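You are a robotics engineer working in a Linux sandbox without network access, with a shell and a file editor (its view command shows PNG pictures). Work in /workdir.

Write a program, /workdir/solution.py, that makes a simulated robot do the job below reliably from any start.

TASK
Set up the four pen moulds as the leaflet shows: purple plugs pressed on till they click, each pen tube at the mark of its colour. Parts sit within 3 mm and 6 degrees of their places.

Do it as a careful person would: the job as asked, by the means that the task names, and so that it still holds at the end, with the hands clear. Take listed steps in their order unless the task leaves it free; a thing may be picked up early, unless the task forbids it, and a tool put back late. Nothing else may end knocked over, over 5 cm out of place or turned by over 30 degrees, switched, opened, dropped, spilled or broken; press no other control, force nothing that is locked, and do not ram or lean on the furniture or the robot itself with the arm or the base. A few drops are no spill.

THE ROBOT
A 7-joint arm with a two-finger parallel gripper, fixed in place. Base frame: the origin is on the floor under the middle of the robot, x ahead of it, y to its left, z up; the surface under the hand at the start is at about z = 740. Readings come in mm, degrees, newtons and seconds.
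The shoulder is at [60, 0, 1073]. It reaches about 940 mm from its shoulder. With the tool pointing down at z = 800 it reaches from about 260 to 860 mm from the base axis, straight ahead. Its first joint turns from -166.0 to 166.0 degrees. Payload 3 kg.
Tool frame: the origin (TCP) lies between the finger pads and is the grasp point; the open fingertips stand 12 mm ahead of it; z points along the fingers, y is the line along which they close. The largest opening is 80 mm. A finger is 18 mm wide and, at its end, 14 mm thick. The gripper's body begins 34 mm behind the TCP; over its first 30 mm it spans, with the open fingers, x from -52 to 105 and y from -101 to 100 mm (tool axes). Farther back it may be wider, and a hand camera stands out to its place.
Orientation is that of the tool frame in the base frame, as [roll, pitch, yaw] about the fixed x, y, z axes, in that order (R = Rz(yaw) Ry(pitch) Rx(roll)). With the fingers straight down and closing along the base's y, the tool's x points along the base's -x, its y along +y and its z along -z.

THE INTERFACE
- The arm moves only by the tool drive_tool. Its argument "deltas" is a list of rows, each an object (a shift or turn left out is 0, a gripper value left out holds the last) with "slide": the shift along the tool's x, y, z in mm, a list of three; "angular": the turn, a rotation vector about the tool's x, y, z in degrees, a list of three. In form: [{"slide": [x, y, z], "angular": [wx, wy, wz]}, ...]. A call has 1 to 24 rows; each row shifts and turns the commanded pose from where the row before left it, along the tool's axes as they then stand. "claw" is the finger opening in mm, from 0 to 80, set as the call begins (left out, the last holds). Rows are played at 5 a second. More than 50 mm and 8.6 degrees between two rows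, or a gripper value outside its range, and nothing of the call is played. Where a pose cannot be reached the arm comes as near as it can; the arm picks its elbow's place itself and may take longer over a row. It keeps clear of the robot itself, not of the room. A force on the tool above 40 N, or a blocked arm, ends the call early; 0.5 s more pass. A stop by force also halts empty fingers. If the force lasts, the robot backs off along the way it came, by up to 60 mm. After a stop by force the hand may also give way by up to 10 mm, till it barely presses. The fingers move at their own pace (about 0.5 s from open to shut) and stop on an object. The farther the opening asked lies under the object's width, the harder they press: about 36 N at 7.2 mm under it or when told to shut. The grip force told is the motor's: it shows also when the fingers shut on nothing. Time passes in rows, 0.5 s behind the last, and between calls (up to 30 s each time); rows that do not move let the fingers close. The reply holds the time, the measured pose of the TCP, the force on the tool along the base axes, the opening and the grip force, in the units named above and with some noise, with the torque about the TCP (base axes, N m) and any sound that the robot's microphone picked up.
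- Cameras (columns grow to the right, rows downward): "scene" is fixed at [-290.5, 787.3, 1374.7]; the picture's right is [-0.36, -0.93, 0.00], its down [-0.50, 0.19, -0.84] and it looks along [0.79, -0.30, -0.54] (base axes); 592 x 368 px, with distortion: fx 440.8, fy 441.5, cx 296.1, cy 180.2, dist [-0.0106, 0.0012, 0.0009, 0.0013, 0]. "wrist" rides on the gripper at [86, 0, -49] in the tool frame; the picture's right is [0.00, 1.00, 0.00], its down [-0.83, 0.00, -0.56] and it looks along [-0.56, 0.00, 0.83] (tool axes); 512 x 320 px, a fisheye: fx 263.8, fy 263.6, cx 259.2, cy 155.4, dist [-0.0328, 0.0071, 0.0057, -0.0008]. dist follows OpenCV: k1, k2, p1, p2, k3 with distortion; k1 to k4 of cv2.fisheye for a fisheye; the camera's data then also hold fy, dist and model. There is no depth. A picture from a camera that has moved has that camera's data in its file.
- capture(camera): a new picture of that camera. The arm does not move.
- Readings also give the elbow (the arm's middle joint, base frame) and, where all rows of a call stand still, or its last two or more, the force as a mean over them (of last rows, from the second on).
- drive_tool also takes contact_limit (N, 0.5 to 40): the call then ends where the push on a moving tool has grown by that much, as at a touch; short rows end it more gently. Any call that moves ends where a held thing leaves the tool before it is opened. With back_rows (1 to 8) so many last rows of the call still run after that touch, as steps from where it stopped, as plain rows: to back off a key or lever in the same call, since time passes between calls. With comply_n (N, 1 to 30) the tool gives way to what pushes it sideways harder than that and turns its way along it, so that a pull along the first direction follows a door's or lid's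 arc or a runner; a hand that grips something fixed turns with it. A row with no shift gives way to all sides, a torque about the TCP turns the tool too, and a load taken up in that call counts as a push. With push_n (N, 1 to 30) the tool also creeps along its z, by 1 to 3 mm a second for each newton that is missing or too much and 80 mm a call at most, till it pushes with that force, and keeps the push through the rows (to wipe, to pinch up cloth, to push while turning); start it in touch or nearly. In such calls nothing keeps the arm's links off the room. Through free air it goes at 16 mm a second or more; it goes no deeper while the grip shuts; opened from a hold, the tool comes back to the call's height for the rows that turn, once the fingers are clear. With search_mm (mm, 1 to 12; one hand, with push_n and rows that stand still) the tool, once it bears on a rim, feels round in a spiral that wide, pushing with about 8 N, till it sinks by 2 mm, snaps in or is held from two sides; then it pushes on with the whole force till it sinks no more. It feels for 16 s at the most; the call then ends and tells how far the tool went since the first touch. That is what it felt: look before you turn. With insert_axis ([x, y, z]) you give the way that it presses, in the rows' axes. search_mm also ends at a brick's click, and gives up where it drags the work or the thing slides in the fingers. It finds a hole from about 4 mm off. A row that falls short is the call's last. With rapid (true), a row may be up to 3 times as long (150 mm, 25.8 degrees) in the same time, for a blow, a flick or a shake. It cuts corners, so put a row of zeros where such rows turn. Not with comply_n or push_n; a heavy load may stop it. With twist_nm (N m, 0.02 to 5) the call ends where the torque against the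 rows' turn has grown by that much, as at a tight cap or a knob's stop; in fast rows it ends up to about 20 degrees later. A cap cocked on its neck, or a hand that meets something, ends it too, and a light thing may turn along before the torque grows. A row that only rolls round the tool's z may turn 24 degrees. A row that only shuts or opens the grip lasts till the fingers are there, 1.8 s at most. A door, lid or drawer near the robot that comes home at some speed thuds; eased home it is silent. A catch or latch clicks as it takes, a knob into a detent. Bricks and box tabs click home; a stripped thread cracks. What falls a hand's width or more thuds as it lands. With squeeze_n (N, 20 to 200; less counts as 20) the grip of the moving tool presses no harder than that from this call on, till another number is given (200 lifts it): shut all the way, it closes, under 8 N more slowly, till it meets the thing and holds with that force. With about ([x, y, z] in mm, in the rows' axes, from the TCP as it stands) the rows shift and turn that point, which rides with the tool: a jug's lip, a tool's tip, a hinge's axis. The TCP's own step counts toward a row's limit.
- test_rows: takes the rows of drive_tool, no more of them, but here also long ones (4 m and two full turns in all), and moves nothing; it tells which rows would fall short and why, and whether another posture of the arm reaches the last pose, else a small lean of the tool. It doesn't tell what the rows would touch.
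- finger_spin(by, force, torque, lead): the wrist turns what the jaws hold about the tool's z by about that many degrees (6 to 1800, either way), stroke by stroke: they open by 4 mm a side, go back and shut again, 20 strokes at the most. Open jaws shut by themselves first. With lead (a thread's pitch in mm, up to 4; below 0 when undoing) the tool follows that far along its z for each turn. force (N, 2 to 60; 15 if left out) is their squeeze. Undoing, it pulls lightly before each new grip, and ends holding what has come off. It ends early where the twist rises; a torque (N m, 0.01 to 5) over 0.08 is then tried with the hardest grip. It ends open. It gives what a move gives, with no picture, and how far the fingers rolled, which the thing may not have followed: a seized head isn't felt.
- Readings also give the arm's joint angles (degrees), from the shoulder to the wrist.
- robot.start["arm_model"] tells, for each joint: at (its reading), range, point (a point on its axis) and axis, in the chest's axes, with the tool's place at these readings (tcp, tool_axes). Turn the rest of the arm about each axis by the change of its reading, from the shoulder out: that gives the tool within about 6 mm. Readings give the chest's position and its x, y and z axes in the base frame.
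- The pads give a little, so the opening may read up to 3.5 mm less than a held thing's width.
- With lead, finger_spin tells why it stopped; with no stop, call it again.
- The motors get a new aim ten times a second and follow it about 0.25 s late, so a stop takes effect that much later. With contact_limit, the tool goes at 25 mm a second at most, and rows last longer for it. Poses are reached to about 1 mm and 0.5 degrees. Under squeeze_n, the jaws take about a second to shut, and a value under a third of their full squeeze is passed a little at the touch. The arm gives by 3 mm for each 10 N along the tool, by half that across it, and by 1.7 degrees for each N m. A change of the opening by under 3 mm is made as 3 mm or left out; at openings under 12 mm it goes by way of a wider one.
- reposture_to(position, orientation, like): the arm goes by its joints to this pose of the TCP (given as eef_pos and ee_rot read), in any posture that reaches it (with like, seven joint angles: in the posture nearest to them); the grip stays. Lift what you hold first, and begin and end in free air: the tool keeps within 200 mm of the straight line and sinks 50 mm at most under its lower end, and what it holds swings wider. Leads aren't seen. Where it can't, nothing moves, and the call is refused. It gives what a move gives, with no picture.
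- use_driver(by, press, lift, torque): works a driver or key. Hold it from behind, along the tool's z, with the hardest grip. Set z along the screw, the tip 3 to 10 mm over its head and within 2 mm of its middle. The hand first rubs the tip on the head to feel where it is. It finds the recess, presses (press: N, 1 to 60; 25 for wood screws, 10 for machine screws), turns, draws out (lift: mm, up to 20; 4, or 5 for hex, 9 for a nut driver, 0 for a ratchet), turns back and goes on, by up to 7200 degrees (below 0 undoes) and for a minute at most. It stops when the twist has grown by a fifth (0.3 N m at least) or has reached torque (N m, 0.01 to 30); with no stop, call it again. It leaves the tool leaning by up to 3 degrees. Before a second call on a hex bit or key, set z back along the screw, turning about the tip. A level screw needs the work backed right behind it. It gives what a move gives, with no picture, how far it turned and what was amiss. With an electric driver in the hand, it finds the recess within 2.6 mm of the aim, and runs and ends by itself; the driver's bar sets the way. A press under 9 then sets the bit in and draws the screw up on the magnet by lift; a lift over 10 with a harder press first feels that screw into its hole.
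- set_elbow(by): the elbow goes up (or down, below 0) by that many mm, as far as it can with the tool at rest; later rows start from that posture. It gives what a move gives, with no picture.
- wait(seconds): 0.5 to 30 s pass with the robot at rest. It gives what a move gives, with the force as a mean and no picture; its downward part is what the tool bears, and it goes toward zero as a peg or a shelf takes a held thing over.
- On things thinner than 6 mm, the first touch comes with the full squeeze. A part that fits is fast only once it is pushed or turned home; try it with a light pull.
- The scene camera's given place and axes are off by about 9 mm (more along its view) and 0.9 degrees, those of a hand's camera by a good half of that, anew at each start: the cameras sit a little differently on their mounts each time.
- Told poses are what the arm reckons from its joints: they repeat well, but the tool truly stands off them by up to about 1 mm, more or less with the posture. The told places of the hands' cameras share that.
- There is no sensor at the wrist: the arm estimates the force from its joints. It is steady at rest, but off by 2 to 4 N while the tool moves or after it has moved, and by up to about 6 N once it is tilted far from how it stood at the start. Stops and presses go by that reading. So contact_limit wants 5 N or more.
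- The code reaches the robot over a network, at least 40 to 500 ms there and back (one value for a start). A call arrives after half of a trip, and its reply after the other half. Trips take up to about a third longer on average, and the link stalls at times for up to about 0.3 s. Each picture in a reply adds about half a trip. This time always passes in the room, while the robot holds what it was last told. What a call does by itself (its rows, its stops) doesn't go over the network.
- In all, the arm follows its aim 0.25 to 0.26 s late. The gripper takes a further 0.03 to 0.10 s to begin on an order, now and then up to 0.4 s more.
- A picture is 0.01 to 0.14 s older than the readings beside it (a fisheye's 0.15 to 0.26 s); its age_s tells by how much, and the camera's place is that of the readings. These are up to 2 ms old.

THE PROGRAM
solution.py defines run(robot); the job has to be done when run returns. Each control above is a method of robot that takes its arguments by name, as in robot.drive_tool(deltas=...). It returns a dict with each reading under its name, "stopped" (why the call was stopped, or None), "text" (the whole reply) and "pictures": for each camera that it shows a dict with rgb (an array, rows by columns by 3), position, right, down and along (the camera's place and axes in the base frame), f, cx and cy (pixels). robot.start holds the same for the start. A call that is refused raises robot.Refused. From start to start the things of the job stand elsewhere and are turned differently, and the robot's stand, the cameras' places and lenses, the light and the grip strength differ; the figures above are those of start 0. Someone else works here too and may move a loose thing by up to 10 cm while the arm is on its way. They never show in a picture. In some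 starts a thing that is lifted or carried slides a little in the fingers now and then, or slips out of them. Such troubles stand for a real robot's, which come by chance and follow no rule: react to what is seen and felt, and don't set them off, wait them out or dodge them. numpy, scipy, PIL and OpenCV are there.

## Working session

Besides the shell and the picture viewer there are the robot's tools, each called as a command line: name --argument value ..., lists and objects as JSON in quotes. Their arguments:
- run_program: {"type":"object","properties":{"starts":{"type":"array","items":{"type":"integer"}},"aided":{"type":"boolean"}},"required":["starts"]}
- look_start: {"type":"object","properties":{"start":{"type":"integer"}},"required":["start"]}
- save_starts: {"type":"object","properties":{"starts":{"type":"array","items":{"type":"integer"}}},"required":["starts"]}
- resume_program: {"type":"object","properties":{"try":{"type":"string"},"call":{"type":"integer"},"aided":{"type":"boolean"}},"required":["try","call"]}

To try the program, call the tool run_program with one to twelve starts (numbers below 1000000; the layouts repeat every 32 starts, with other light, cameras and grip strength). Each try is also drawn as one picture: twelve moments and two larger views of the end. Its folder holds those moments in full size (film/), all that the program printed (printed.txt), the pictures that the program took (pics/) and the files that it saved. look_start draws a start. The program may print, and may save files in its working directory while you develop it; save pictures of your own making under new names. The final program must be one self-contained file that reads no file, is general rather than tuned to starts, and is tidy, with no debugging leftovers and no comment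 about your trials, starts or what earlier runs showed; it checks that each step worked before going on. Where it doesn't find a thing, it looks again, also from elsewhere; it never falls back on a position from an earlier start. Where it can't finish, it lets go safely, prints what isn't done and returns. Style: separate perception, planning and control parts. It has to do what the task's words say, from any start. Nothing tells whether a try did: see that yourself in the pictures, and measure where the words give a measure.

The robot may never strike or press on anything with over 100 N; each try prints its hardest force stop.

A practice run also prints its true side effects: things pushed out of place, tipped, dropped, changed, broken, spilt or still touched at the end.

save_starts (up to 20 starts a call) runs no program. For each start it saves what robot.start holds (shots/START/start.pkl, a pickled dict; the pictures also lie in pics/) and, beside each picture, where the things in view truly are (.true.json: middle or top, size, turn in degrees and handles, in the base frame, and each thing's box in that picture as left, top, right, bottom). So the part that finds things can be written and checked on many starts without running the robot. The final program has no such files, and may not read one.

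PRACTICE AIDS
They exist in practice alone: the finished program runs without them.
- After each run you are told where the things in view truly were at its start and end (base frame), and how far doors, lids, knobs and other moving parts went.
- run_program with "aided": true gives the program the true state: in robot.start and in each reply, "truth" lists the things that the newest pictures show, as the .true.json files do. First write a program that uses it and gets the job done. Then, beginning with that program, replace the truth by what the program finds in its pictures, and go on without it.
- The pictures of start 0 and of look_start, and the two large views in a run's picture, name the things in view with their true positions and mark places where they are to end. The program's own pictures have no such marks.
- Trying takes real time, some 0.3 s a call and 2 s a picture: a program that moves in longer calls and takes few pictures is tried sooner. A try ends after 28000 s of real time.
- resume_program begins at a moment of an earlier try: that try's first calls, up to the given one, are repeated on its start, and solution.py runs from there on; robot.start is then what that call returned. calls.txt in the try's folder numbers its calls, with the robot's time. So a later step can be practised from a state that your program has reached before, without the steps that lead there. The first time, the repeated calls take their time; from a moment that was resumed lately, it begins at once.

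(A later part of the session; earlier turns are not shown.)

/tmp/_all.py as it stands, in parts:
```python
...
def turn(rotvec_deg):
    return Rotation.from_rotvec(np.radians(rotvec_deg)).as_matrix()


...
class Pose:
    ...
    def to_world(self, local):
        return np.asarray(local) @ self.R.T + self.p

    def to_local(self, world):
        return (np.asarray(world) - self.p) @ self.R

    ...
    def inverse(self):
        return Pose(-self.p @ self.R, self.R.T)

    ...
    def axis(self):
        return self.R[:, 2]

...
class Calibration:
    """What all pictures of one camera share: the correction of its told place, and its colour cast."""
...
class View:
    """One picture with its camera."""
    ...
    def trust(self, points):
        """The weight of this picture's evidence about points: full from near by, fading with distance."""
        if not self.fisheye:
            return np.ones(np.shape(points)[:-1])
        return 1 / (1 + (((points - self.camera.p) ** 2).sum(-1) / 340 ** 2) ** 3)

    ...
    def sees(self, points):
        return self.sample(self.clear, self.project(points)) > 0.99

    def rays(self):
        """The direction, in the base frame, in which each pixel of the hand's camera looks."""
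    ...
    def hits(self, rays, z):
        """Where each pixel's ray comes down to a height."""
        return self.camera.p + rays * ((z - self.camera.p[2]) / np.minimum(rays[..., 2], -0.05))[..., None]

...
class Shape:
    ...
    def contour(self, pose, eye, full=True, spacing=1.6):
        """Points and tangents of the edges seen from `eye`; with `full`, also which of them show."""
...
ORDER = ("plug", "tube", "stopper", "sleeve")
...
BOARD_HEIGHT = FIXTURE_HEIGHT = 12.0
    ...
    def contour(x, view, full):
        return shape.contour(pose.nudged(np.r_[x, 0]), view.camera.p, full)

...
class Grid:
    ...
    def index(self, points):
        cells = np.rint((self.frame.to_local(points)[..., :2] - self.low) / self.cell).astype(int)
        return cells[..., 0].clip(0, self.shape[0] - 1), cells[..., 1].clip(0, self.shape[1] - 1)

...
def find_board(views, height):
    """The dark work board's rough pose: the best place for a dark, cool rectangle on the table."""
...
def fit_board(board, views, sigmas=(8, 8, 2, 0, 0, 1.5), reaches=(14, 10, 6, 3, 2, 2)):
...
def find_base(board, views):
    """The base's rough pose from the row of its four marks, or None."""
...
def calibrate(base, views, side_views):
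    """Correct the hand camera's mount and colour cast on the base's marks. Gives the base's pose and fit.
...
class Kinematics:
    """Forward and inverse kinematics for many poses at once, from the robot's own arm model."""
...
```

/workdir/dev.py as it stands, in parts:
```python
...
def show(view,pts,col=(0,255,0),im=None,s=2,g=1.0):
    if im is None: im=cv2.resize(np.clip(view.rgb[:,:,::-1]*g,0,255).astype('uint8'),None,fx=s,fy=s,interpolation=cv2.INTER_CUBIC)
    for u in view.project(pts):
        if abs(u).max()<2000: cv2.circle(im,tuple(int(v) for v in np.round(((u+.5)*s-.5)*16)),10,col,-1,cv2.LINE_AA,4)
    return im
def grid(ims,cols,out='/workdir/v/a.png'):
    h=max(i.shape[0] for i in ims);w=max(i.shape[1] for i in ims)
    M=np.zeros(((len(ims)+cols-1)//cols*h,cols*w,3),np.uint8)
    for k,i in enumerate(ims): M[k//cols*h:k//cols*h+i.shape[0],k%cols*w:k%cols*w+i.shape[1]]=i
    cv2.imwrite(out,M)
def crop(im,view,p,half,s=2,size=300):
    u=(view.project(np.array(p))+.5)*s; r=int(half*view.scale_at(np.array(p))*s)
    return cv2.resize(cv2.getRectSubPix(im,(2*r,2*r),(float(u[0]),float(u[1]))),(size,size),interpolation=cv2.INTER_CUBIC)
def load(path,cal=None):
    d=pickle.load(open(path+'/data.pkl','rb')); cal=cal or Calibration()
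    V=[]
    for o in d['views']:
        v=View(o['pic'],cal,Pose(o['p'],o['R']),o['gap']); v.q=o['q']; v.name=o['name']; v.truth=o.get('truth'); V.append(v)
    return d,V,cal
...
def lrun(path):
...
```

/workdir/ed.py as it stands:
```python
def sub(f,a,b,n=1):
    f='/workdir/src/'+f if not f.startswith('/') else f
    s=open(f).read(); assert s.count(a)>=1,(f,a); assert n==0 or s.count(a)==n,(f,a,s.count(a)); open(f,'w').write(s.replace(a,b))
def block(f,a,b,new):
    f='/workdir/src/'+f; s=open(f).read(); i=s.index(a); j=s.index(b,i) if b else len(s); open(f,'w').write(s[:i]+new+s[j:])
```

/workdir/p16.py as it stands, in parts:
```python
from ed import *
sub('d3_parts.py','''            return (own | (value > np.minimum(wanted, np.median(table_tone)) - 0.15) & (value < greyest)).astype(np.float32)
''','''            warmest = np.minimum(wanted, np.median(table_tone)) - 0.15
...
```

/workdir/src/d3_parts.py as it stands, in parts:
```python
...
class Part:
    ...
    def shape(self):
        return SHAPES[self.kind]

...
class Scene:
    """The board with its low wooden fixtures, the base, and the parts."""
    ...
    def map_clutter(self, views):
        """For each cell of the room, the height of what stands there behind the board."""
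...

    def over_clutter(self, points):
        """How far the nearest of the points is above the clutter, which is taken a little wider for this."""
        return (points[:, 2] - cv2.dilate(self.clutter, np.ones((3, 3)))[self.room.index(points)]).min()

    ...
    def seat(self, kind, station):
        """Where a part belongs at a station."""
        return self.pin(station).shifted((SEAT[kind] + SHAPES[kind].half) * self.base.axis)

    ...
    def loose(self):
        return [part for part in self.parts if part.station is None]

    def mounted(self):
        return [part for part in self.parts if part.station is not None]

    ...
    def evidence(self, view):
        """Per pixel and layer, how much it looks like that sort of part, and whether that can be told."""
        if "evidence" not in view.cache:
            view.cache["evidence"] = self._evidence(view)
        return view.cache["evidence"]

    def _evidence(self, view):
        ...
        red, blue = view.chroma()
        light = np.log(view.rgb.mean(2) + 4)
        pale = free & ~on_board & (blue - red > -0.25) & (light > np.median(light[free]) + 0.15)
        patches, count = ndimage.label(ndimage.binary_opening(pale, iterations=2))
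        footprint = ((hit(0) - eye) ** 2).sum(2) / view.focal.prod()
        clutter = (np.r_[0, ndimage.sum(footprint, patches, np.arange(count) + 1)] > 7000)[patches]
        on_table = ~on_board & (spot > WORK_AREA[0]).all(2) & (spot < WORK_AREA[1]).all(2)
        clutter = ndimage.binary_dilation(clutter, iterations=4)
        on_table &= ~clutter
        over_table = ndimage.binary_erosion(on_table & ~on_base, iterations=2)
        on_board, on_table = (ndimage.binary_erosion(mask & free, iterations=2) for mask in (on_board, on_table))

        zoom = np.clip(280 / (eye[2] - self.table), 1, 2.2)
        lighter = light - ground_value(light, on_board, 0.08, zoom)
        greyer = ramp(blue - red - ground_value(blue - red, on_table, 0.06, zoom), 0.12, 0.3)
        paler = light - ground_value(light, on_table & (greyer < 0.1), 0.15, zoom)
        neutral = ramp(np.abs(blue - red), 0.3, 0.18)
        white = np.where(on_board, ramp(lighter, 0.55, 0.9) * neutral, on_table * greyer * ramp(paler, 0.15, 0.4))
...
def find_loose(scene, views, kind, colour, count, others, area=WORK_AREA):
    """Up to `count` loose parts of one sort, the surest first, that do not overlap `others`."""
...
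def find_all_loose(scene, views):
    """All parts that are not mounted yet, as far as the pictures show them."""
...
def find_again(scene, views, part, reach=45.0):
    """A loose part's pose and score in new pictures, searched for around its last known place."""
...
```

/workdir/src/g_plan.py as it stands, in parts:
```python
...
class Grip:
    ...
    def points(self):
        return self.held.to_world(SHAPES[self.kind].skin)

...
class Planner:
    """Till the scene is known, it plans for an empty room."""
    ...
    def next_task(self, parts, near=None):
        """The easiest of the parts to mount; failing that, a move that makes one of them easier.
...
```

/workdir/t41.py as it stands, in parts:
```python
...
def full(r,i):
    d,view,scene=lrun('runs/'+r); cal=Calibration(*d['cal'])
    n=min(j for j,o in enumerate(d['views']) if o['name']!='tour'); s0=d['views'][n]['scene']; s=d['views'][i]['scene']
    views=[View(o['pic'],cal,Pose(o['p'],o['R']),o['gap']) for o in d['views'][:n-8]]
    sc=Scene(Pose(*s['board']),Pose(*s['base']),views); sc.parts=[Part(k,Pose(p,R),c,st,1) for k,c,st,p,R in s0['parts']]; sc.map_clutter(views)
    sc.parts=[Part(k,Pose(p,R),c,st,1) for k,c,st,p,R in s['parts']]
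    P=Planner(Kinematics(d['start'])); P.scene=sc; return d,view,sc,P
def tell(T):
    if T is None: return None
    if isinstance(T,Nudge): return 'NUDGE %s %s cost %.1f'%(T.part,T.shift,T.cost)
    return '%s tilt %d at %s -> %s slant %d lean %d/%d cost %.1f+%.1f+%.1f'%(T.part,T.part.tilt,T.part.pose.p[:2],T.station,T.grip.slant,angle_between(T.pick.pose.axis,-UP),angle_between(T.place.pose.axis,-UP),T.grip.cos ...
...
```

View /workdir/runs/028_start77/film.png

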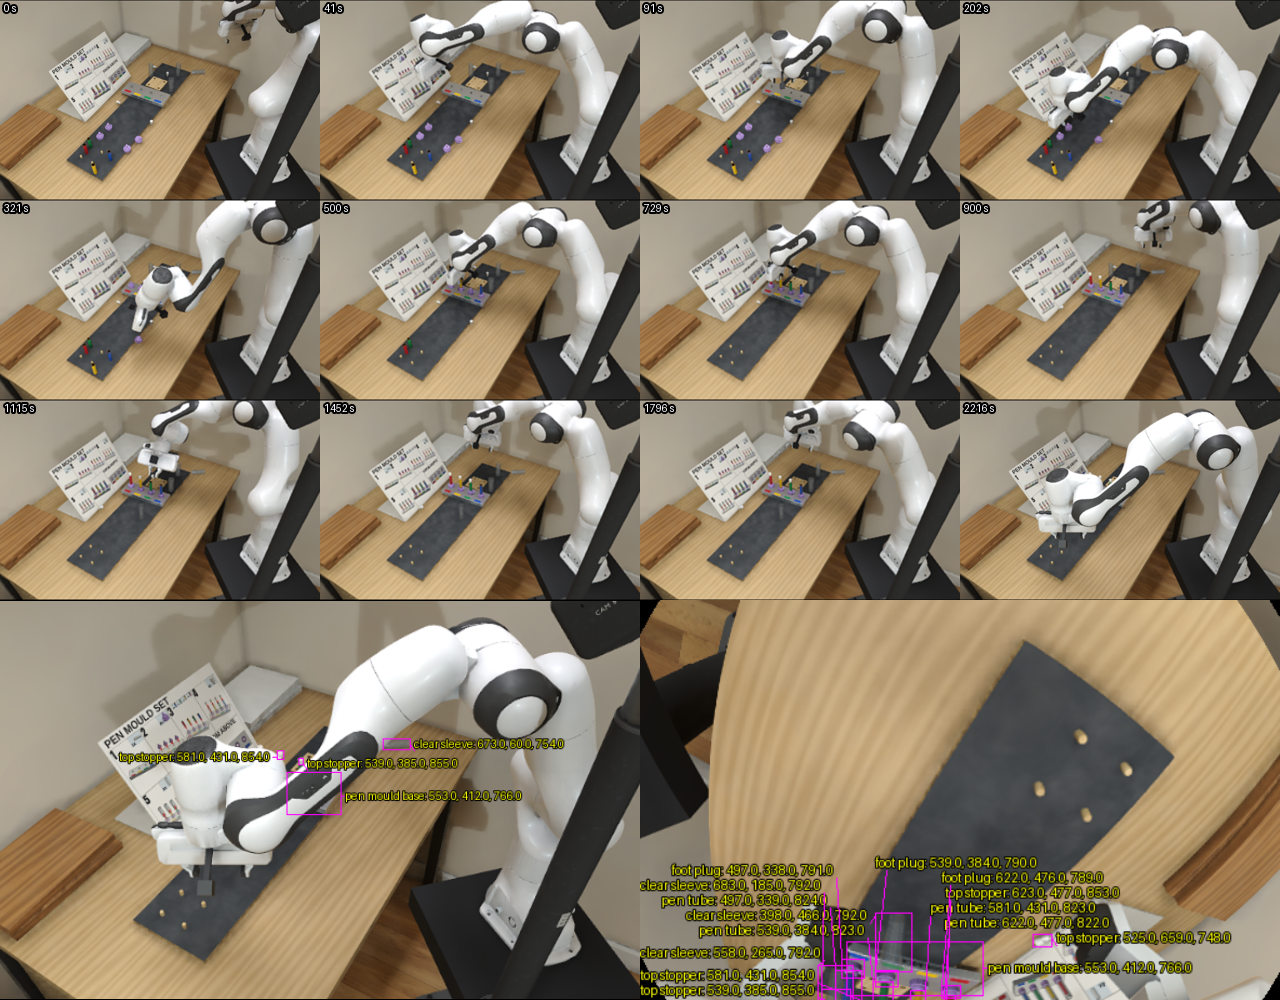

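```bash
cd /workdir; cat dev.py | head -70; ls runs/027_start69/film runs/027_start69/pics | head -30; cat t36.py
```

```text
import pickle,glob,json,sys,time,os
_src=''.join(open(f).read() for f in sorted(glob.glob('/workdir/src/*.py')))
open('/tmp/_all.py','w').write(_src)
exec(compile(_src,'/tmp/_all.py','exec'))
np.set_printoptions(precision=2,suppress=True,linewidth=170)
def show(view,pts,col=(0,255,0),im=None,s=2,g=1.0):
    if im is None: im=cv2.resize(np.clip(view.rgb[:,:,::-1]*g,0,255).astype('uint8'),None,fx=s,fy=s,interpolation=cv2.INTER_CUBIC)
    for u in view.project(pts):
        if abs(u).max()<2000: cv2.circle(im,tuple(int(v) for v in np.round(((u+.5)*s-.5)*16)),10,col,-1,cv2.LINE_AA,4)
    return im
def grid(ims,cols,out='/workdir/v/a.png'):
    h=max(i.shape[0] for i in ims);w=max(i.shape[1] for i in ims)
    M=np.zeros(((len(ims)+cols-1)//cols*h,cols*w,3),np.uint8)
    for k,i in enumerate(ims): M[k//cols*h:k//cols*h+i.shape[0],k%cols*w:k%cols*w+i.shape[1]]=i
    cv2.imwrite(out,M)
def crop(im,view,p,half,s=2,size=300):
    u=(view.project(np.array(p))+.5)*s; r=int(half*view.scale_at(np.array(p))*s)
    return cv2.resize(cv2.getRectSubPix(im,(2*r,2*r),(float(u[0]),float(u[1]))),(size,size),interpolation=cv2.INTER_CUBIC)
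def load(path,cal=None):
    d=pickle.load(open(path+'/data.pkl','rb')); cal=cal or Calibration()
    V=[]
    for o in d['views']:
        v=View(o['pic'],cal,Pose(o['p'],o['R']),o['gap']); v.q=o['q']; v.name=o['name']; v.truth=o.get('truth'); V.append(v)
    return d,V,cal
RUNS={int(r.split('start')[1]):r for r in sorted(glob.glob('/workdir/runs/00[78]_start*'))}
def lcal(n):
    m,w,B,M=pickle.load(open('/workdir/cal.pkl','rb'))[n]
    d,V,cal=load(RUNS[n],Calibration(m.copy(),w)); return d,V,Pose(*B),Pose(*M)
def lrun(path):
    if isinstance(path,int): path=sorted(glob.glob('/workdir/runs/*_start%d'%path))[-1]
    d=pickle.load(open(path+'/data.pkl','rb')); cal=Calibration(*d['cal'])
    def view(i):
        o=d['views'][i]; v=View(o['pic'],cal,Pose(o['p'],o['R']),o['gap']); v.o=o; v.n=i
        v.grip=o['grip'] and Grip(o['grip'][0],Pose(*o['grip'][1:3]),o['grip'][3]); return v
    def scene(i):
        s=d['views'][i]['scene']; sc=Scene.__new__(Scene); sc.board=Pose(*s['board']); sc.base=Pose(*s['base'])
        sc.parts=[Part(k,Pose(p,R),c,st,1) for k,c,st,p,R in s['parts']]; sc.grid=Grid(sc.board,-BOARD_HALF,BOARD_HALF+1,2.0)
        un=lambda b:np.unpackbits(b)[:np.prod(sc.grid.shape)].reshape(sc.grid.shape).astype(bool)
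        sc.blocks,sc.fixtures=un(s['blocks']),un(s['fixtures']); sc.room=Grid(sc.board,(-460,-800),(520,800),5.0); sc.clutter=np.zeros(sc.room.shape,np.float32); return sc
    return d,view,scene
NAME={'plug':'foot plug','tube':'pen tube','stopper':'top stopper','sleeve':'clear sleeve'}
def redo(r):
    "re-run the first survey of a run offline"
    d=pickle.load(open(r+'/data.pkl','rb')); V=d['views']; cal=Calibration()
    n=min(j for j,o in enumerate(V) if o['name']!='tour') if V[0]['name']=='tour' else len(V)
    views=[View(o['pic'],cal,Pose(o['p'],o['R']),o['gap']) for o in V[:n]]
    s=V[n]['scene']; k=next(j for j in range(n) if np.linalg.norm(V[j]['p'][:2]-s['base'][0][:2])<200 and j>=9 and abs(np.linalg.norm(np.cross(views[j].told.axis,s['base'][0]-views[j].told.p)))<45 and j>=n-8)
    sw,cl=views[:k],views[k:]; board=find_board(sw,752.); base,fit=calibrate(find_base(board,sw),cl,sw)
    sc=Scene(fit_board(board,sw)[0],base,sw)
    T={}
    for o in V[:n]:
        for t in o['truth'] or []: T[t['name'],tuple(np.round(np.array(t['centre'])/8))]=t
    return d,sc,sw,cl,list(T.values())
runs/027_start69/film:
00_0s.png
01_45s.png
02_82s.png
03_154s.png
04_249s.png
05_352s.png
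06_540s.png
07_713s.png
08_878s.png
09_1086s.png
10_1276s.png
11_1532s.png

runs/027_start69/pics:
000_scene.json
000_scene.png
000_wrist.json
000_wrist.png
001_scene.json
001_scene.png
004_wrist.json
004_wrist.png
008_wrist.json
008_wrist.png
012_wrist.json
012_wrist.png
015_wrist.json
015_wrist.png
019_wrist.json
from dev import *
d,view,scene=lrun('runs/'+sys.argv[1])
ims=[]
for i in map(int,sys.argv[2:]):
    v=view(i); sc=scene(min(i+1,len(d['views'])-1))
    im=show(v,np.zeros((0,3)),s=1.5)
    for p in sc.loose():
        if v.camera.to_local(p.pose.p)[2]>0: im=show(v,p.shape.contour(p.pose,v.camera.p)[0][::4],im=im,s=1.5)
    cv2.putText(im,str(i),(8,24),0,.8,(0,255,255),2); ims.append(im)
grid(ims,2)
```

```bash
cd /workdir; cat > t71.py <<'E'
# crops round a world point in all views of a range: picture | evidence | known
from dev import *
d,view,scene=lrun('runs/'+sys.argv[1]); P=np.array(eval(sys.argv[2]),float); layer=int(sys.argv[3]); ims=[]
for i in eval(sys.argv[4]):
    v=view(i); sc=scene(i)
    if v.trust(P)<0.15 or not v.sees(P): continue
    e,k=sc.evidence(v)
    im=show(v,np.zeros((0,3)),s=2); ev=cv2.resize((np.dstack([1-k[...,layer],e[...,layer],e[...,layer]])*255).astype('uint8'),None,fx=2,fy=2)
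    a,b=crop(im,v,P,60,2,210),crop(ev,v,P,60,2,210); cv2.putText(a,'%d %.1f'%(i,v.trust(P)),(4,16),0,.5,(0,0,255),1); ims+=[a,b]
print(sc.board.to_local(P))
grid(ims[:24],6)
E
python3 t71.py 028_start77 525,659,748 5 "list(range(83,88))+list(range(132,151))"
```

```text
[181.47  87.41  -3.65]
```

View /workdir/v/a.png

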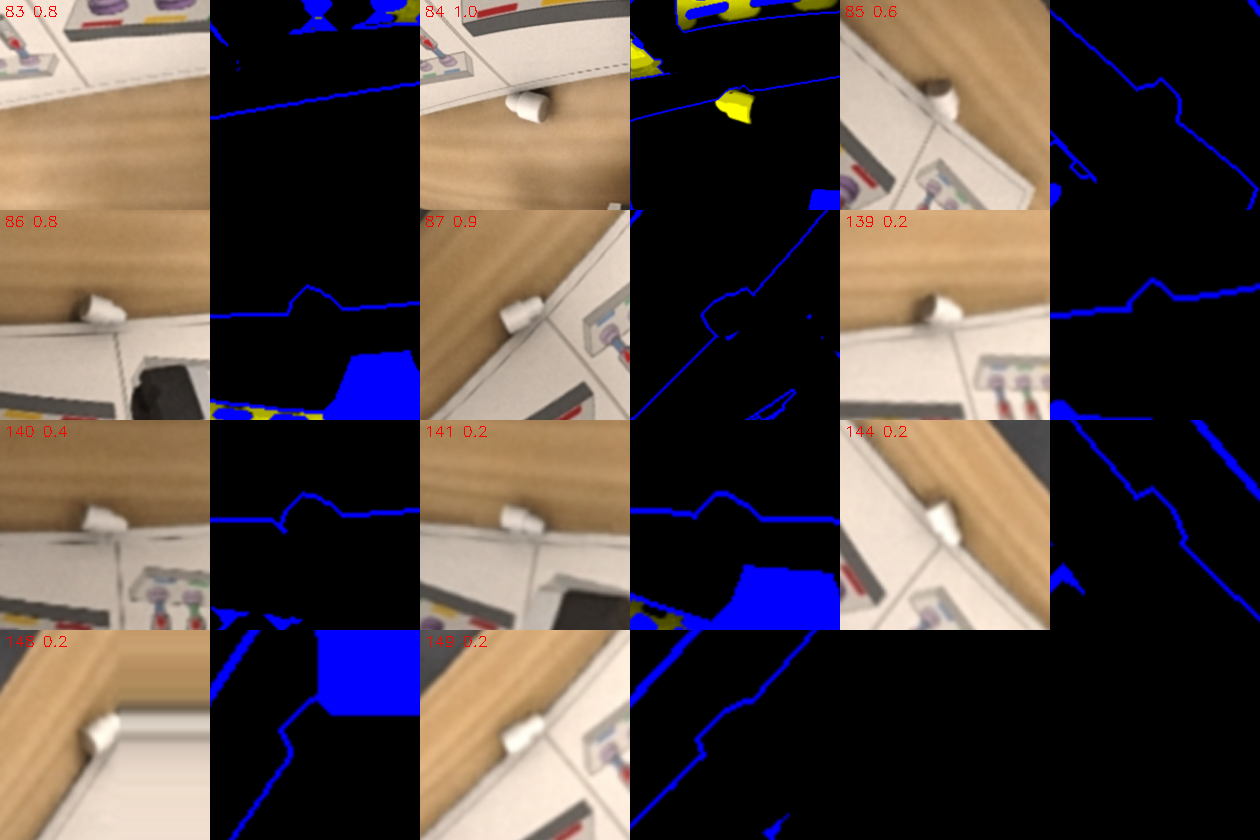

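```bash
cd /workdir; python3 - <<'E'
import cv2,numpy as np
ims=[cv2.imread('runs/027_start69/film/'+f) for f in ('06_540s.png','07_713s.png','08_878s.png','09_1086s.png')]
print(ims[0].shape)
ims=[cv2.resize(i[int(.2*i.shape[0]):int(.8*i.shape[0]),int(.3*i.shape[1]):int(.75*i.shape[1])],(600,500),interpolation=cv2.INTER_CUBIC) for i in ims]
cv2.imwrite('v/b.png',np.vstack([np.hstack(ims[:2]),np.hstack(ims[2:])]))
E
```

```text
(400, 640, 3)
```

View /workdir/v/b.png

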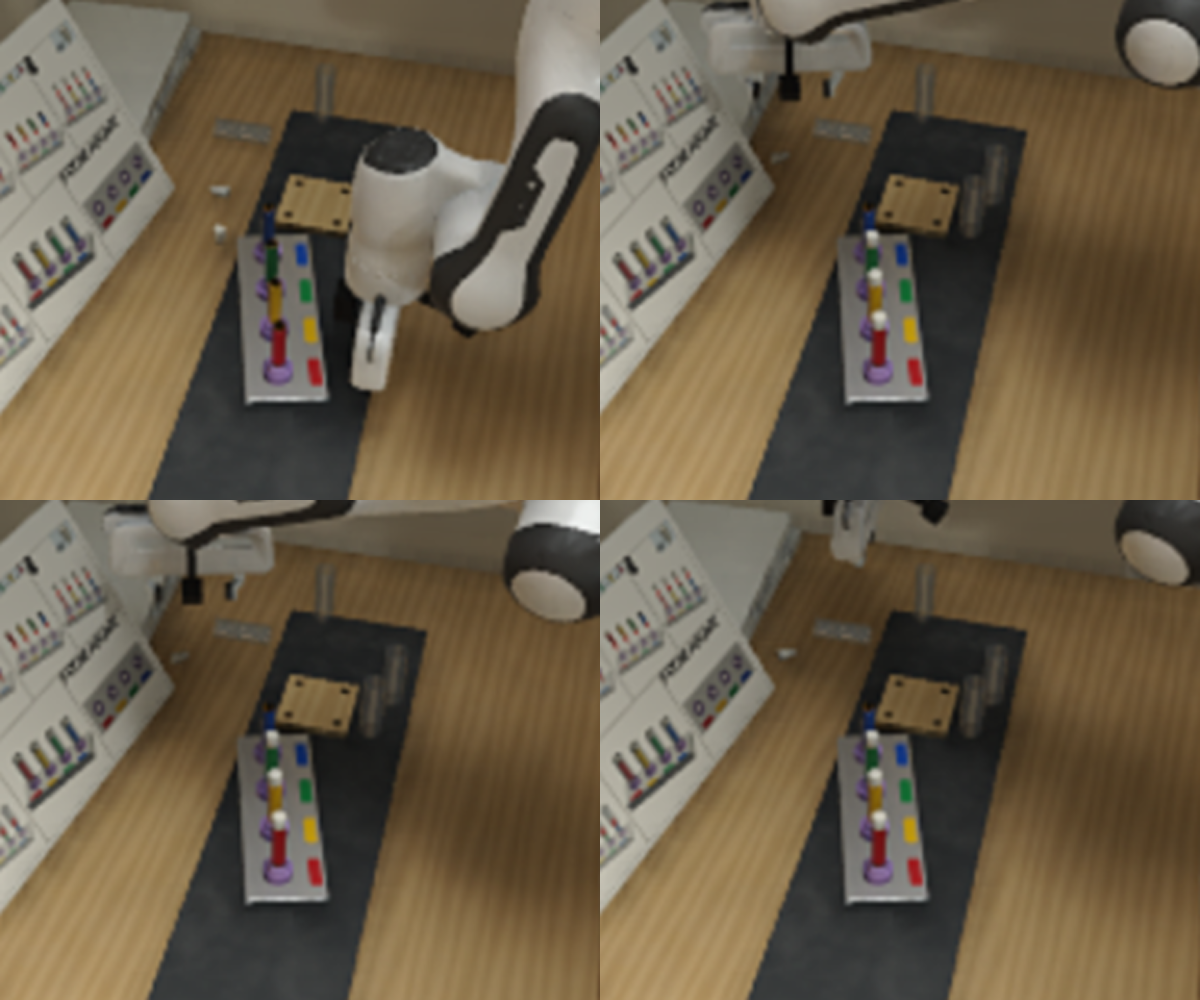

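```bash
cd /workdir; cat t52.py; cat t41.py; cat resume.py; ls *.pkl
```

```text
# offline: random drops near the base; does the planner get them mounted (with predicted outcomes)?
import os; os.environ['OMP_NUM_THREADS']='1'; os.environ['OPENBLAS_NUM_THREADS']='1'
from dev import *
cv2.setNumThreads(1)
runs=['020_start2','023_start13','023_start23','020_start9','020_start16','023_start31','018_start5','023_start10','020_start17']
cache={}
def base_scene(r):
    if r not in cache:
        d=pickle.load(open('runs/%s/data.pkl'%r,'rb')); cal=Calibration(*d['cal'])
        n=min(j for j,o in enumerate(d['views']) if o['name']!='tour'); s=d['views'][n]['scene']
        views=[View(o['pic'],cal,Pose(o['p'],o['R']),o['gap']) for o in d['views'][:n-8]]
        sc=Scene(Pose(*s['board']),Pose(*s['base']),views); sc.parts=[Part(k,Pose(p,R),c,st,1) for k,c,st,p,R in s['parts']]; sc.map_clutter(views)
        for v in views: v.cache={}
        cache[r]=(d['start'],sc,s['parts'])
    return cache[r]
def make(seed):
    rng=np.random.default_rng(seed); r=runs[seed%len(runs)]; start,sc,parts=base_scene(r)
    P=Planner(Kinematics(start)); P.scene=sc
    kind=ORDER[rng.integers(4)]; st=int(rng.integers(4)); L=ORDER.index(kind)
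    sc.parts=[Part(k,Pose(p,R),c,None,1) for k,c,_,p,R in parts if ORDER.index(k)>L]
    sc.parts+=[Part(k,sc.seat(k,s),s if k=='tube' else None,s) for k in ORDER[:L+1] for s in range(4) if (k,s)!=(kind,st)]
    while True:
        tilt=rng.choice({'plug':[0,120,120],'tube':[90],'stopper':[0,91,91,180],'sleeve':[90]}[kind])
        R=turn(rng.uniform(0,360)*UP)@turn([0,tilt,0]); p=sc.board.to_world([rng.uniform(105,280),rng.uniform(-480,480),0]); S=SHAPES[kind]
        p=sc.settled(S,p,R); part=Part(kind,Pose(p,R),st if kind=='tube' else None,None,1)
        pts=part.pose.to_world(S.surface(3.)); g=sc.ground(pts)
        if (pts[:,2]<g-0.7).any() or any(o.shape.holds(o.pose.to_local(pts),0.5).any() for o in sc.parts): continue
        if abs(sc.ground(p)-pts[:,2].min())>2 or not(WORK_AREA[0][0]<sc.board.to_local(p)[0]<360): continue
        if cv2.erode(sc.clutter,np.ones((3,3)))[sc.room.index(pts)].max()>0: continue
        if sc.fixtures[sc.grid.index(pts)].any() and p[2]<sc.board.p[2]+12+S.radius-3: continue
        break
    sc.parts.append(part); return r,sc,P,part,st,tilt
for seed in (eval(sys.argv[1]) if __name__=='__main__' else ()):
    r,sc,P,part,st,tilt=make(seed); p,R,kind=part.pose.p,part.pose.R,part.kind; b=sc.board.to_local(p); hist=[]; t=time.time()
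    for i in range(7):
        T=P.next_task([part])
        if T is None: hist.append('NONE'); break
        if isinstance(T,Nudge):
            hist.append('nudge%d'%np.linalg.norm(T.shift)); q=T.part; e=q.pose.shifted(T.shift); e.p=sc.settled(q.shape,e.p,e.R); q.pose=e
        elif T.station is None:
            q=T.part; hist.append('move' if q is part else 'unblock'); e=T.place.pose@T.grip.held; q.moves+=1
            tl=angle_between(e.axis,UP); rest=(0 if tl<50 else 120) if q.kind=='plug' else min(RESTING_TILTS[q.kind],key=lambda x:abs(x-tl))
            R2=turn(np.degrees(np.arctan2(e.axis[1],e.axis[0]))*UP)@turn([0,rest,0]); q.pose=Pose(sc.settled(q.shape,e.p,R2),R2)
        else: hist.append('mount%.1f'%T.cost); break
    else: hist.append('LOOP')
    print(seed,r[4:],kind,st,'tilt',tilt,'board xy',b[:2].round(),'z%.0f'%b[2],'hd %d'%np.degrees(np.arctan2(*(sc.board.R.T@R[:,2])[1::-1])),'r%d'%np.hypot(*p[:2]),' '.join(hist),'%.0fs'%(time.time()-t),flush=True)
# replay logged planning situations with the present planner
from dev import *
def full(r,i):
    d,view,scene=lrun('runs/'+r); cal=Calibration(*d['cal'])
    n=min(j for j,o in enumerate(d['views']) if o['name']!='tour'); s0=d['views'][n]['scene']; s=d['views'][i]['scene']
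    views=[View(o['pic'],cal,Pose(o['p'],o['R']),o['gap']) for o in d['views'][:n-8]]
    sc=Scene(Pose(*s['board']),Pose(*s['base']),views); sc.parts=[Part(k,Pose(p,R),c,st,1) for k,c,st,p,R in s0['parts']]; sc.map_clutter(views)
    sc.parts=[Part(k,Pose(p,R),c,st,1) for k,c,st,p,R in s['parts']]
    P=Planner(Kinematics(d['start'])); P.scene=sc; return d,view,sc,P
def tell(T):
    if T is None: return None
    if isinstance(T,Nudge): return 'NUDGE %s %s cost %.1f'%(T.part,T.shift,T.cost)
    return '%s tilt %d at %s -> %s slant %d lean %d/%d cost %.1f+%.1f+%.1f'%(T.part,T.part.tilt,T.part.pose.p[:2],T.station,T.grip.slant,angle_between(T.pick.pose.axis,-UP),angle_between(T.place.pose.axis,-UP),T.grip.cost,T.pick.cost,T.place.cost)
if __name__=='__main__':
    for a in sys.argv[1:]:
        r,i=a.split(':'); d,view,sc,P=full(r,int(i)); kind=ORDER[sc.layers()]; t=time.time()
        print(a,tell(P.next_task([p for p in sc.loose() if p.kind==kind])),'%.0fs'%(time.time()-t))
#!/usr/bin/env python3
"usage: resume.py run view_index  -> builds a solution.py that restores the job's state as it was at that view; prints the call"
import sys,pickle,subprocess
run,i=sys.argv[1],int(sys.argv[2])
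d=pickle.load(open('runs/%s/data.pkl'%run,'rb'))
open('/tmp/_res.py','w').write('''
_d=pickle.load(open('/workdir/runs/%s/data.pkl','rb')); _s=_d['views'][%d]['scene']
_ji=Job.__init__
def _jinit(job,robot):
    now=robot.start; robot.start=_d['start']; _ji(job,robot)
    job.arm._read(robot.wait(seconds=0.5)); job.arm.aim=job.arm.pose
    job.arm.calibration=cal=Calibration(*_d['cal'])
    n=min(j for j,o in enumerate(_d['views']) if o['name']!='tour')
    views=[View(o['pic'],cal,Pose(o['p'],o['R']),o['gap']) for o in _d['views'][:n-8]]
    sc=Scene(Pose(*_s['board']),Pose(*_s['base']),views)
    s0=_d['views'][n]['scene']
    sc.parts=[Part(k,Pose(p,R),c,st,1) for k,c,st,p,R in s0['parts']]; sc.map_clutter(views)
    sc.parts=[Part(k,Pose(p,R),c,st,1) for k,c,st,p,R in _s['parts']]
    job.planner.scene=sc; job.reviewed=sc.layers()
Job.__init__=_jinit
'''%(run,i))
open('/tmp/_both.py','w').write(open('dbg.py').read()+open('/tmp/_res.py').read()+(open(sys.argv[3]).read() if len(sys.argv)>3 else ''))
subprocess.run(['python3','build.py','/tmp/_both.py'])
print('call',d['views'][i]['call'])
cal.pkl
mats.pkl
```

```bash
cd /workdir; cat > t72.py <<'E'
from t41 import *
d,view,sc,P=full('028_start77',84)
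edge=(sc.clutter>0)&~ndimage.binary_erosion(sc.clutter>0)
pts=sc.room.points(-BOARD_HEIGHT)[edge]
ims=[]
for i in (84,86,87,140):
    v=view(i); im=show(v,pts,s=2); ims.append(cv2.resize(im,(640,400),interpolation=cv2.INTER_AREA))
c=np.clip((sc.clutter-sc.table)*2+60*(sc.clutter>0),0,255).astype('uint8')[80:][::-1,::-1]
ims.append(cv2.resize(np.dstack([c]*3),None,fx=2,fy=2,interpolation=cv2.INTER_NEAREST))
grid(ims,2)
E
python3 t72.py
```

```text
(no output)
```

View /workdir/v/a.png

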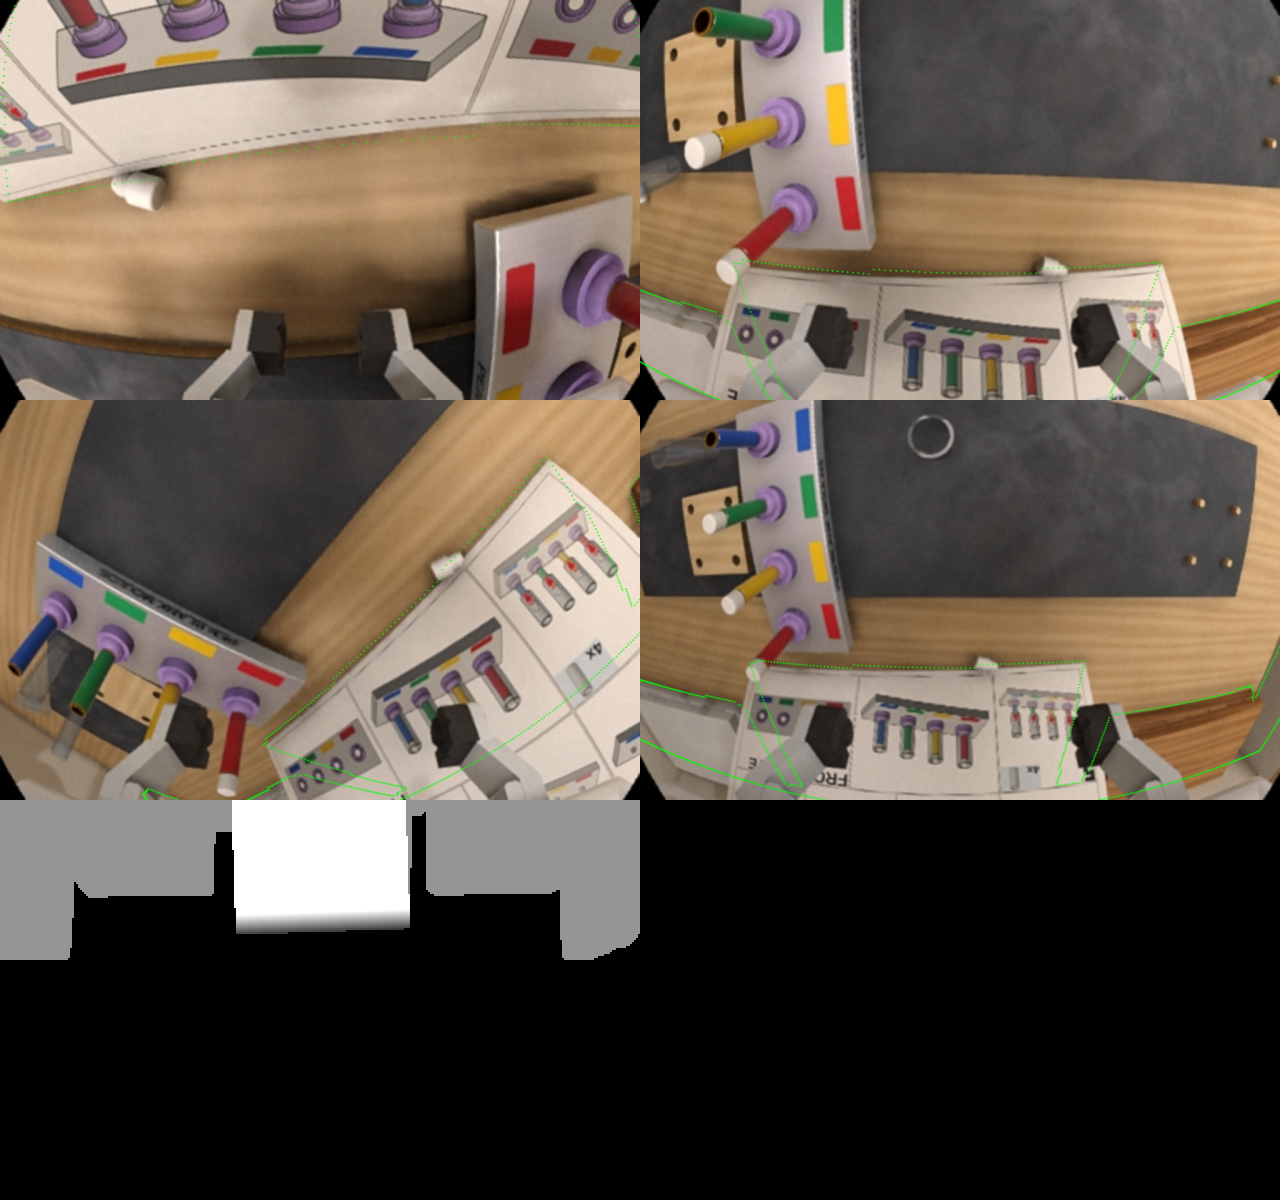

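```bash
cd /workdir; mkdir -p bak; cp -r src bak/src_v1; cat > p17.py <<'E'
from ed import *
sub('d3_parts.py','''    def over_clutter(self, points):''','''    def meets_clutter(self, view, rays):
        """For each pixel, about how high above the table its ray meets the clutter; below zero where it does not."""
        heights = np.full(rays.shape[:2], -1.0)
        for z in (0, 10, 22, 40, 65, 95, 130, 180, 240):
            if self.table + z < view.camera.p[2]:
                heights[self.clutter[self.room.index(view.hits(rays, self.table + z))] > self.table + z] = z
        return heights

    def over_clutter(self, points):''')
sub('d3_parts.py','''        on_table &= ~clutter
''','''        met = self.meets_clutter(view, rays) if self.clutter.any() else np.inf
        on_table &= ~clutter | (met < 0)
        clutter &= met > 20     # lower down, a part that lies against it may be what shows
''')
E
python3 p17.py; cat > t73.py <<'E'
from t41 import *
d,view,sc,P=full('028_start77',84); T=np.array([525,659,748.])
part=min(sc.loose(),key=lambda p:np.linalg.norm(p.pose.p-[539,563,747]))
pose,s=find_again(sc,[view(i) for i in (85,86,87)],part,130.); print('locate',pose.p-T,s,pose.axis)
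d,view,sc,P=full('028_start77',132)
for a,b in ((132,143),(132,151),(151,170),(170,189)):
    V=[view(i) for i in range(a,b)]
    print(a,b,[(p.kind,p.pose.p.round(),round(p.score,2)) for p in find_loose(sc,V,'stopper',None,4,sc.mounted())])
E
python3 t73.py; sed -i 's/^d,view,scene=lrun(.runs\/.+sys.argv\[1\]); /from t41 import full\nd,view,sc,_=full(sys.argv[1],eval(sys.argv[4])[0]); /; s/v=view(i); sc=scene(i)/v=view(i)/' t71.py; python3 t71.py 028_start77 525,659,748 5 "list(range(83,88))+list(range(132,151))"
```

```text
locate [ 2.13 -9.12  4.1 ] 0.4175362786079001 [0. 0. 1.]
132 143 []
132 151 []
151 170 [('stopper', array([458., 739., 747.]), 0.3)]
170 189 []
[181.7   87.34  -3.65]
```

View /workdir/v/a.png

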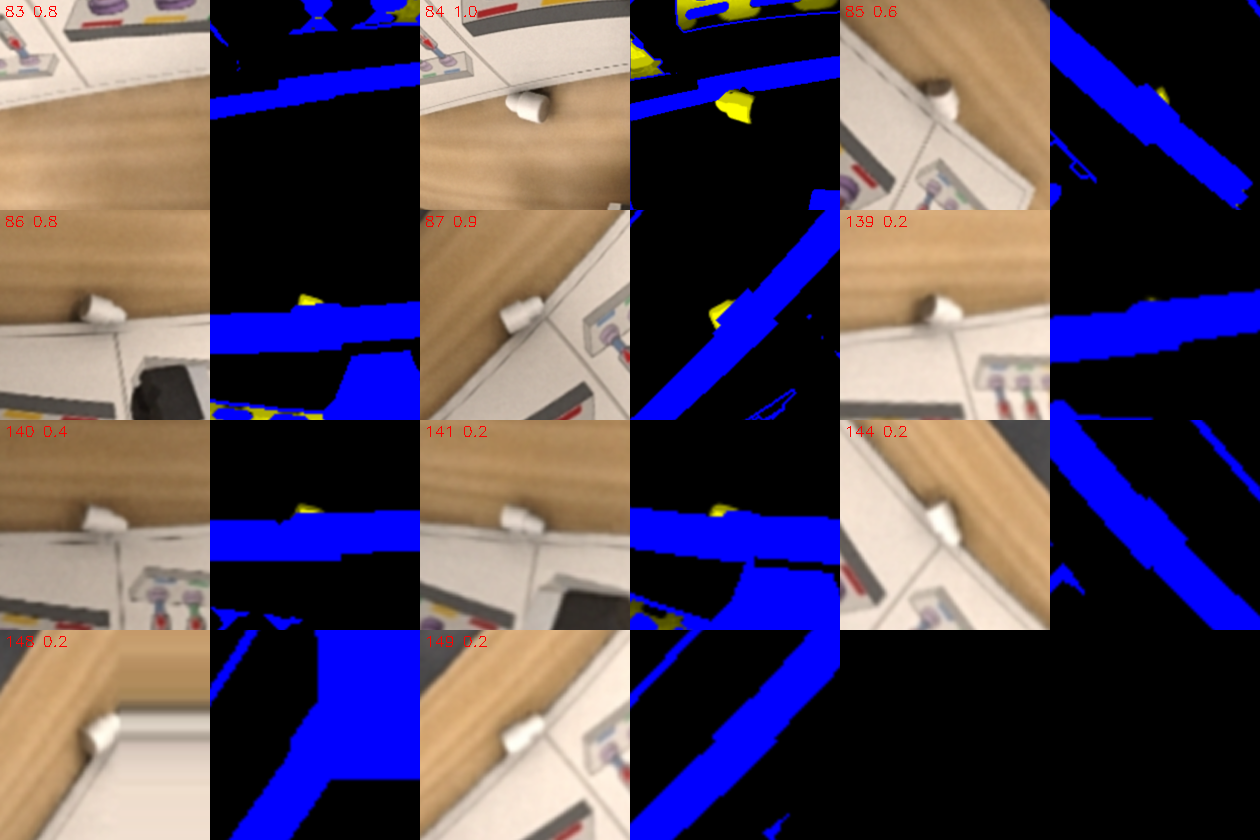

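```bash
cd /workdir; ls runs/027_start69/pics/*wrist.png | wc -l; cat runs/027_start69/pics/004_wrist.json; echo; sed -n '1,3p;400,403p' runs/027_start69/calls.txt | cut -c1-260; grep -n "left the tool" runs/027_start69/calls.txt | cut -c1-200; ls runs/027_start69/pics/*wrist.png | sed 's/.*\///; s/_wrist.png//' | tr '\n' ' '
```

```text
198
{"position": [408.3, -124.1, 1041.7], "right": [-0.0011, 1.0, -0.0003], "down": [0.9433, 0.0011, 0.332], "along": [0.332, 0.0002, -0.9433], "f": 263.8, "cx": 259.2, "cy": 155.4, "fy": 263.6, "dist": [-0.0328, 0.0071, 0.0057, -0.0008], "model": "fisheye", "age_s": 0.214}
1 0.1 s capture
2 3.8 s drive_tool
3 5.0 s wait
400 708.7 s drive_tool
401 709.9 s wait
402 710.1 s capture
403 713.2 s drive_tool
000 004 008 012 015 019 024 028 032 035 039 043 047 051 054 058 062 065 069 072 077 081 090 094 110 113 117 126 130 149 152 156 165 169 185 188 192 201 204 221 225 228 231 234 238 245 249 256 259 263 270 274 281 284 288 295 298 306 309 312 320 323 331 335 338 341 344 347 355 358 365 368 372 380 383 390 394 397 405 408 416 419 422 430 433 437 446 449 453 456 459 462 465 468 471 475 478 481 484 487 490 494 498 501 504 507 510 513 516 520 523 526 529 532 535 538 542 545 548 551 554 557 560 563 566 570 573 576 579 582 585 588 592 595 598 601 604 607 610 613 616 619 623 626 629 638 641 644 648 651 665 668 671 676 679 694 697 700 704 707 714 717 725 728 731 734 737 740 744 747 754 757 766 769 772 780 783 791 794 797 804 807 810 813 817 825 828 837 840 843 850 854 862 865 868 871 874 877 
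```

```bash
cd /workdir; cat > fromp.py <<'E'
# rebuild views from the pictures of a run without a log
from dev import *
from PIL import Image
def pics(run):
    fs=sorted(glob.glob('runs/%s/pics/*_wrist.png'%run)); out=[]
    for f in fs:
        p=json.load(open(f[:-3]+'json')); p['rgb']=np.array(Image.open(f).convert('RGB')); p['n']=int(os.path.basename(f)[:-10]); out.append(p)
    return out
def rebuild(run,start):
    st=pickle.load(open('shots/%d/start.pkl'%(start%32),'rb')); P=pics(run); cal=Calibration()
    tool=Pose(np.array(st['eef_pos'],float),Rotation.from_euler('xyz',st['ee_rot'],degrees=True).as_matrix()); cam=tool.inverse()@View(st['pictures']['wrist'],cal).told
    def view(i):
        v=View(P[i],cal); return View(P[i],cal,v.told@cam.inverse(),80.)
    sw=[view(i) for i in range(1,12)]; cl=[view(i) for i in range(12,20)]
    board=find_board(sw,752.); base,fit=calibrate(find_base(board,sw),cl,sw); print('support',fit.support)
    sc=Scene(fit_board(board,sw)[0],base,sw); sc.parts=find_all_loose(sc,sw); sc.map_clutter(sw)
    PL=Planner(Kinematics(st)); PL.scene=sc
    return P,view,sc,PL
if __name__=='__main__':
    from t41 import tell
    P,view,sc,PL=rebuild('027_start69',69)
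    idx={p['n']:i for i,p in enumerate(P)}
    for i in range(idx[405],idx[680-1]): print(i,P[i]['n'],sc.board.to_local(view(i).tool.p).round().tolist(),end='; ')
E
python3 fromp.py | cut -c1-3000
```

```text
support 0.9792006015777588
78 405 [39.0, -34.0, 171.0]; 79 408 [39.0, -34.0, 139.0]; 80 416 [39.0, -34.0, 148.0]; 81 419 [146.0, -224.0, 150.0]; 82 422 [145.0, -224.0, 32.0]; 83 430 [121.0, -249.0, 148.0]; 84 433 [151.0, -221.0, 150.0]; 85 437 [141.0, -183.0, 148.0]; 86 446 [195.0, -312.0, 148.0]; 87 449 [153.0, -260.0, 149.0]; 88 453 [193.0, -237.0, 148.0]; 89 456 [-151.0, 399.0, 221.0]; 90 459 [-150.0, 200.0, 220.0]; 91 462 [-150.0, 1.0, 220.0]; 92 465 [-151.0, -200.0, 220.0]; 93 468 [-151.0, -400.0, 220.0]; 94 471 [60.0, -369.0, 225.0]; 95 475 [20.0, -280.0, 210.0]; 96 478 [60.0, -160.0, 225.0]; 97 481 [61.0, 60.0, 225.0]; 98 484 [61.0, 299.0, 225.0]; 99 487 [1.0, 320.0, 209.0]; 100 490 [191.0, -306.0, 147.0]; 101 494 [150.0, -255.0, 149.0]; 102 498 [190.0, -232.0, 149.0]; 103 501 [-151.0, 399.0, 218.0]; 104 504 [-151.0, 200.0, 219.0]; 105 507 [-150.0, -0.0, 221.0]; 106 510 [-150.0, -200.0, 221.0]; 107 513 [-150.0, -399.0, 220.0]; 108 516 [60.0, -369.0, 225.0]; 109 520 [20.0, -280.0, 210.0]; 110 523 [60.0, -159.0, 225.0]; 111 526 [60.0, 60.0, 224.0]; 112 529 [60.0, 300.0, 225.0]; 113 532 [-0.0, 320.0, 209.0]; 114 535 [190.0, -306.0, 148.0]; 115 538 [150.0, -255.0, 149.0]; 116 542 [189.0, -233.0, 148.0]; 117 545 [-150.0, 400.0, 219.0]; 118 548 [-150.0, 200.0, 219.0]; 119 551 [-151.0, -0.0, 220.0]; 120 554 [-150.0, -200.0, 220.0]; 121 557 [-151.0, -400.0, 220.0]; 122 560 [60.0, -370.0, 225.0]; 123 563 [20.0, -281.0, 211.0]; 124 566 [60.0, -161.0, 225.0]; 125 570 [60.0, 59.0, 225.0]; 126 573 [60.0, 300.0, 225.0]; 127 576 [0.0, 320.0, 210.0]; 128 579 [191.0, -307.0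, 147.0]; 129 582 [150.0, -256.0, 149.0]; 130 585 [189.0, -233.0, 147.0]; 131 588 [-150.0, 399.0, 220.0]; 132 592 [-150.0, 200.0, 219.0]; 133 595 [-150.0, 1.0, 221.0]; 134 598 [-149.0, -200.0, 221.0]; 135 601 [-149.0, -400.0, 219.0]; 136 604 [60.0, -371.0, 225.0]; 137 607 [20.0, -281.0, 210.0]; 138 610 [61.0, -161.0, 225.0]; 139 613 [62.0, 58.0, 224.0]; 140 616 [59.0, 300.0, 226.0]; 141 619 [-0.0, 321.0, 210.0]; 142 623 [196.0, -302.0, 148.0]; 143 626 [155.0, -252.0, 150.0]; 144 629 [169.0, -223.0, 148.0]; 145 638 [185.0, -244.0, 148.0]; 146 641 [144.0, -267.0, 149.0]; 147 644 [184.0, -319.0, 148.0]; 148 648 [126.0, -347.0, 154.0]; 149 651 [127.0, -347.0, 45.0]; 150 665 [-193.0, 335.0, 147.0]; 151 668 [-157.0, 318.0, 150.0]; 152 671 [-153.0, 278.0, 148.0]; 153 676 [224.0, -286.0, 152.0]; 
```

```bash
cd /workdir; cat > t74.py <<'E'
from fromp import *
from t41 import tell
P,view,sc,PL=rebuild('027_start69',69)
sl=[p for p in sc.parts if p.kind=='sleeve']
sc.parts=[Part(k,sc.seat(k,s),s if k=='tube' else None,s) for k in ORDER[:3] for s in range(4) if (k,s)!=('stopper',3)]+sl
part=Part('stopper',Pose(sc.board.to_world([215,-275,-4]),turn([0,90,0]))); sc.parts.append(part)
V=[view(i) for i in (86,87,88)]
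part.pose,part.score=find_again(sc,V,part,130.); print(sc.board.to_local(part.pose.p),part.pose.axis@sc.board.R,part.score,np.hypot(*part.pose.p[:2]))
sc.map_clutter([view(i) for i in range(89,100)])
t=time.time(); print(tell(PL.next_task([part])),time.time()-t)
pickle.dump(dict(board=(sc.board.p,sc.board.R),part=(part.pose.p,part.pose.R)),open('/tmp/69.pkl','wb'))
edge=(sc.clutter>0)&~ndimage.binary_erosion(sc.clutter>0)
pts=sc.room.points(-BOARD_HEIGHT)[edge]
ims=[]
for i in (86,87,96,149):
    v=view(i); im=show(v,pts,s=2); im=show(v,part.shape.contour(part.pose,v.camera.p)[0][::3],(0,0,255),im,s=2); ims.append(cv2.resize(im,(640,400),interpolation=cv2.INTER_AREA))
grid(ims,2)
E
python3 t74.py
```

```text
support 0.9792006015777588
[ 226.32 -280.85   -4.51] [ 0.74  0.68 -0.02] 1.0409763080179293 875.8169948679206
None 4.004678010940552
```

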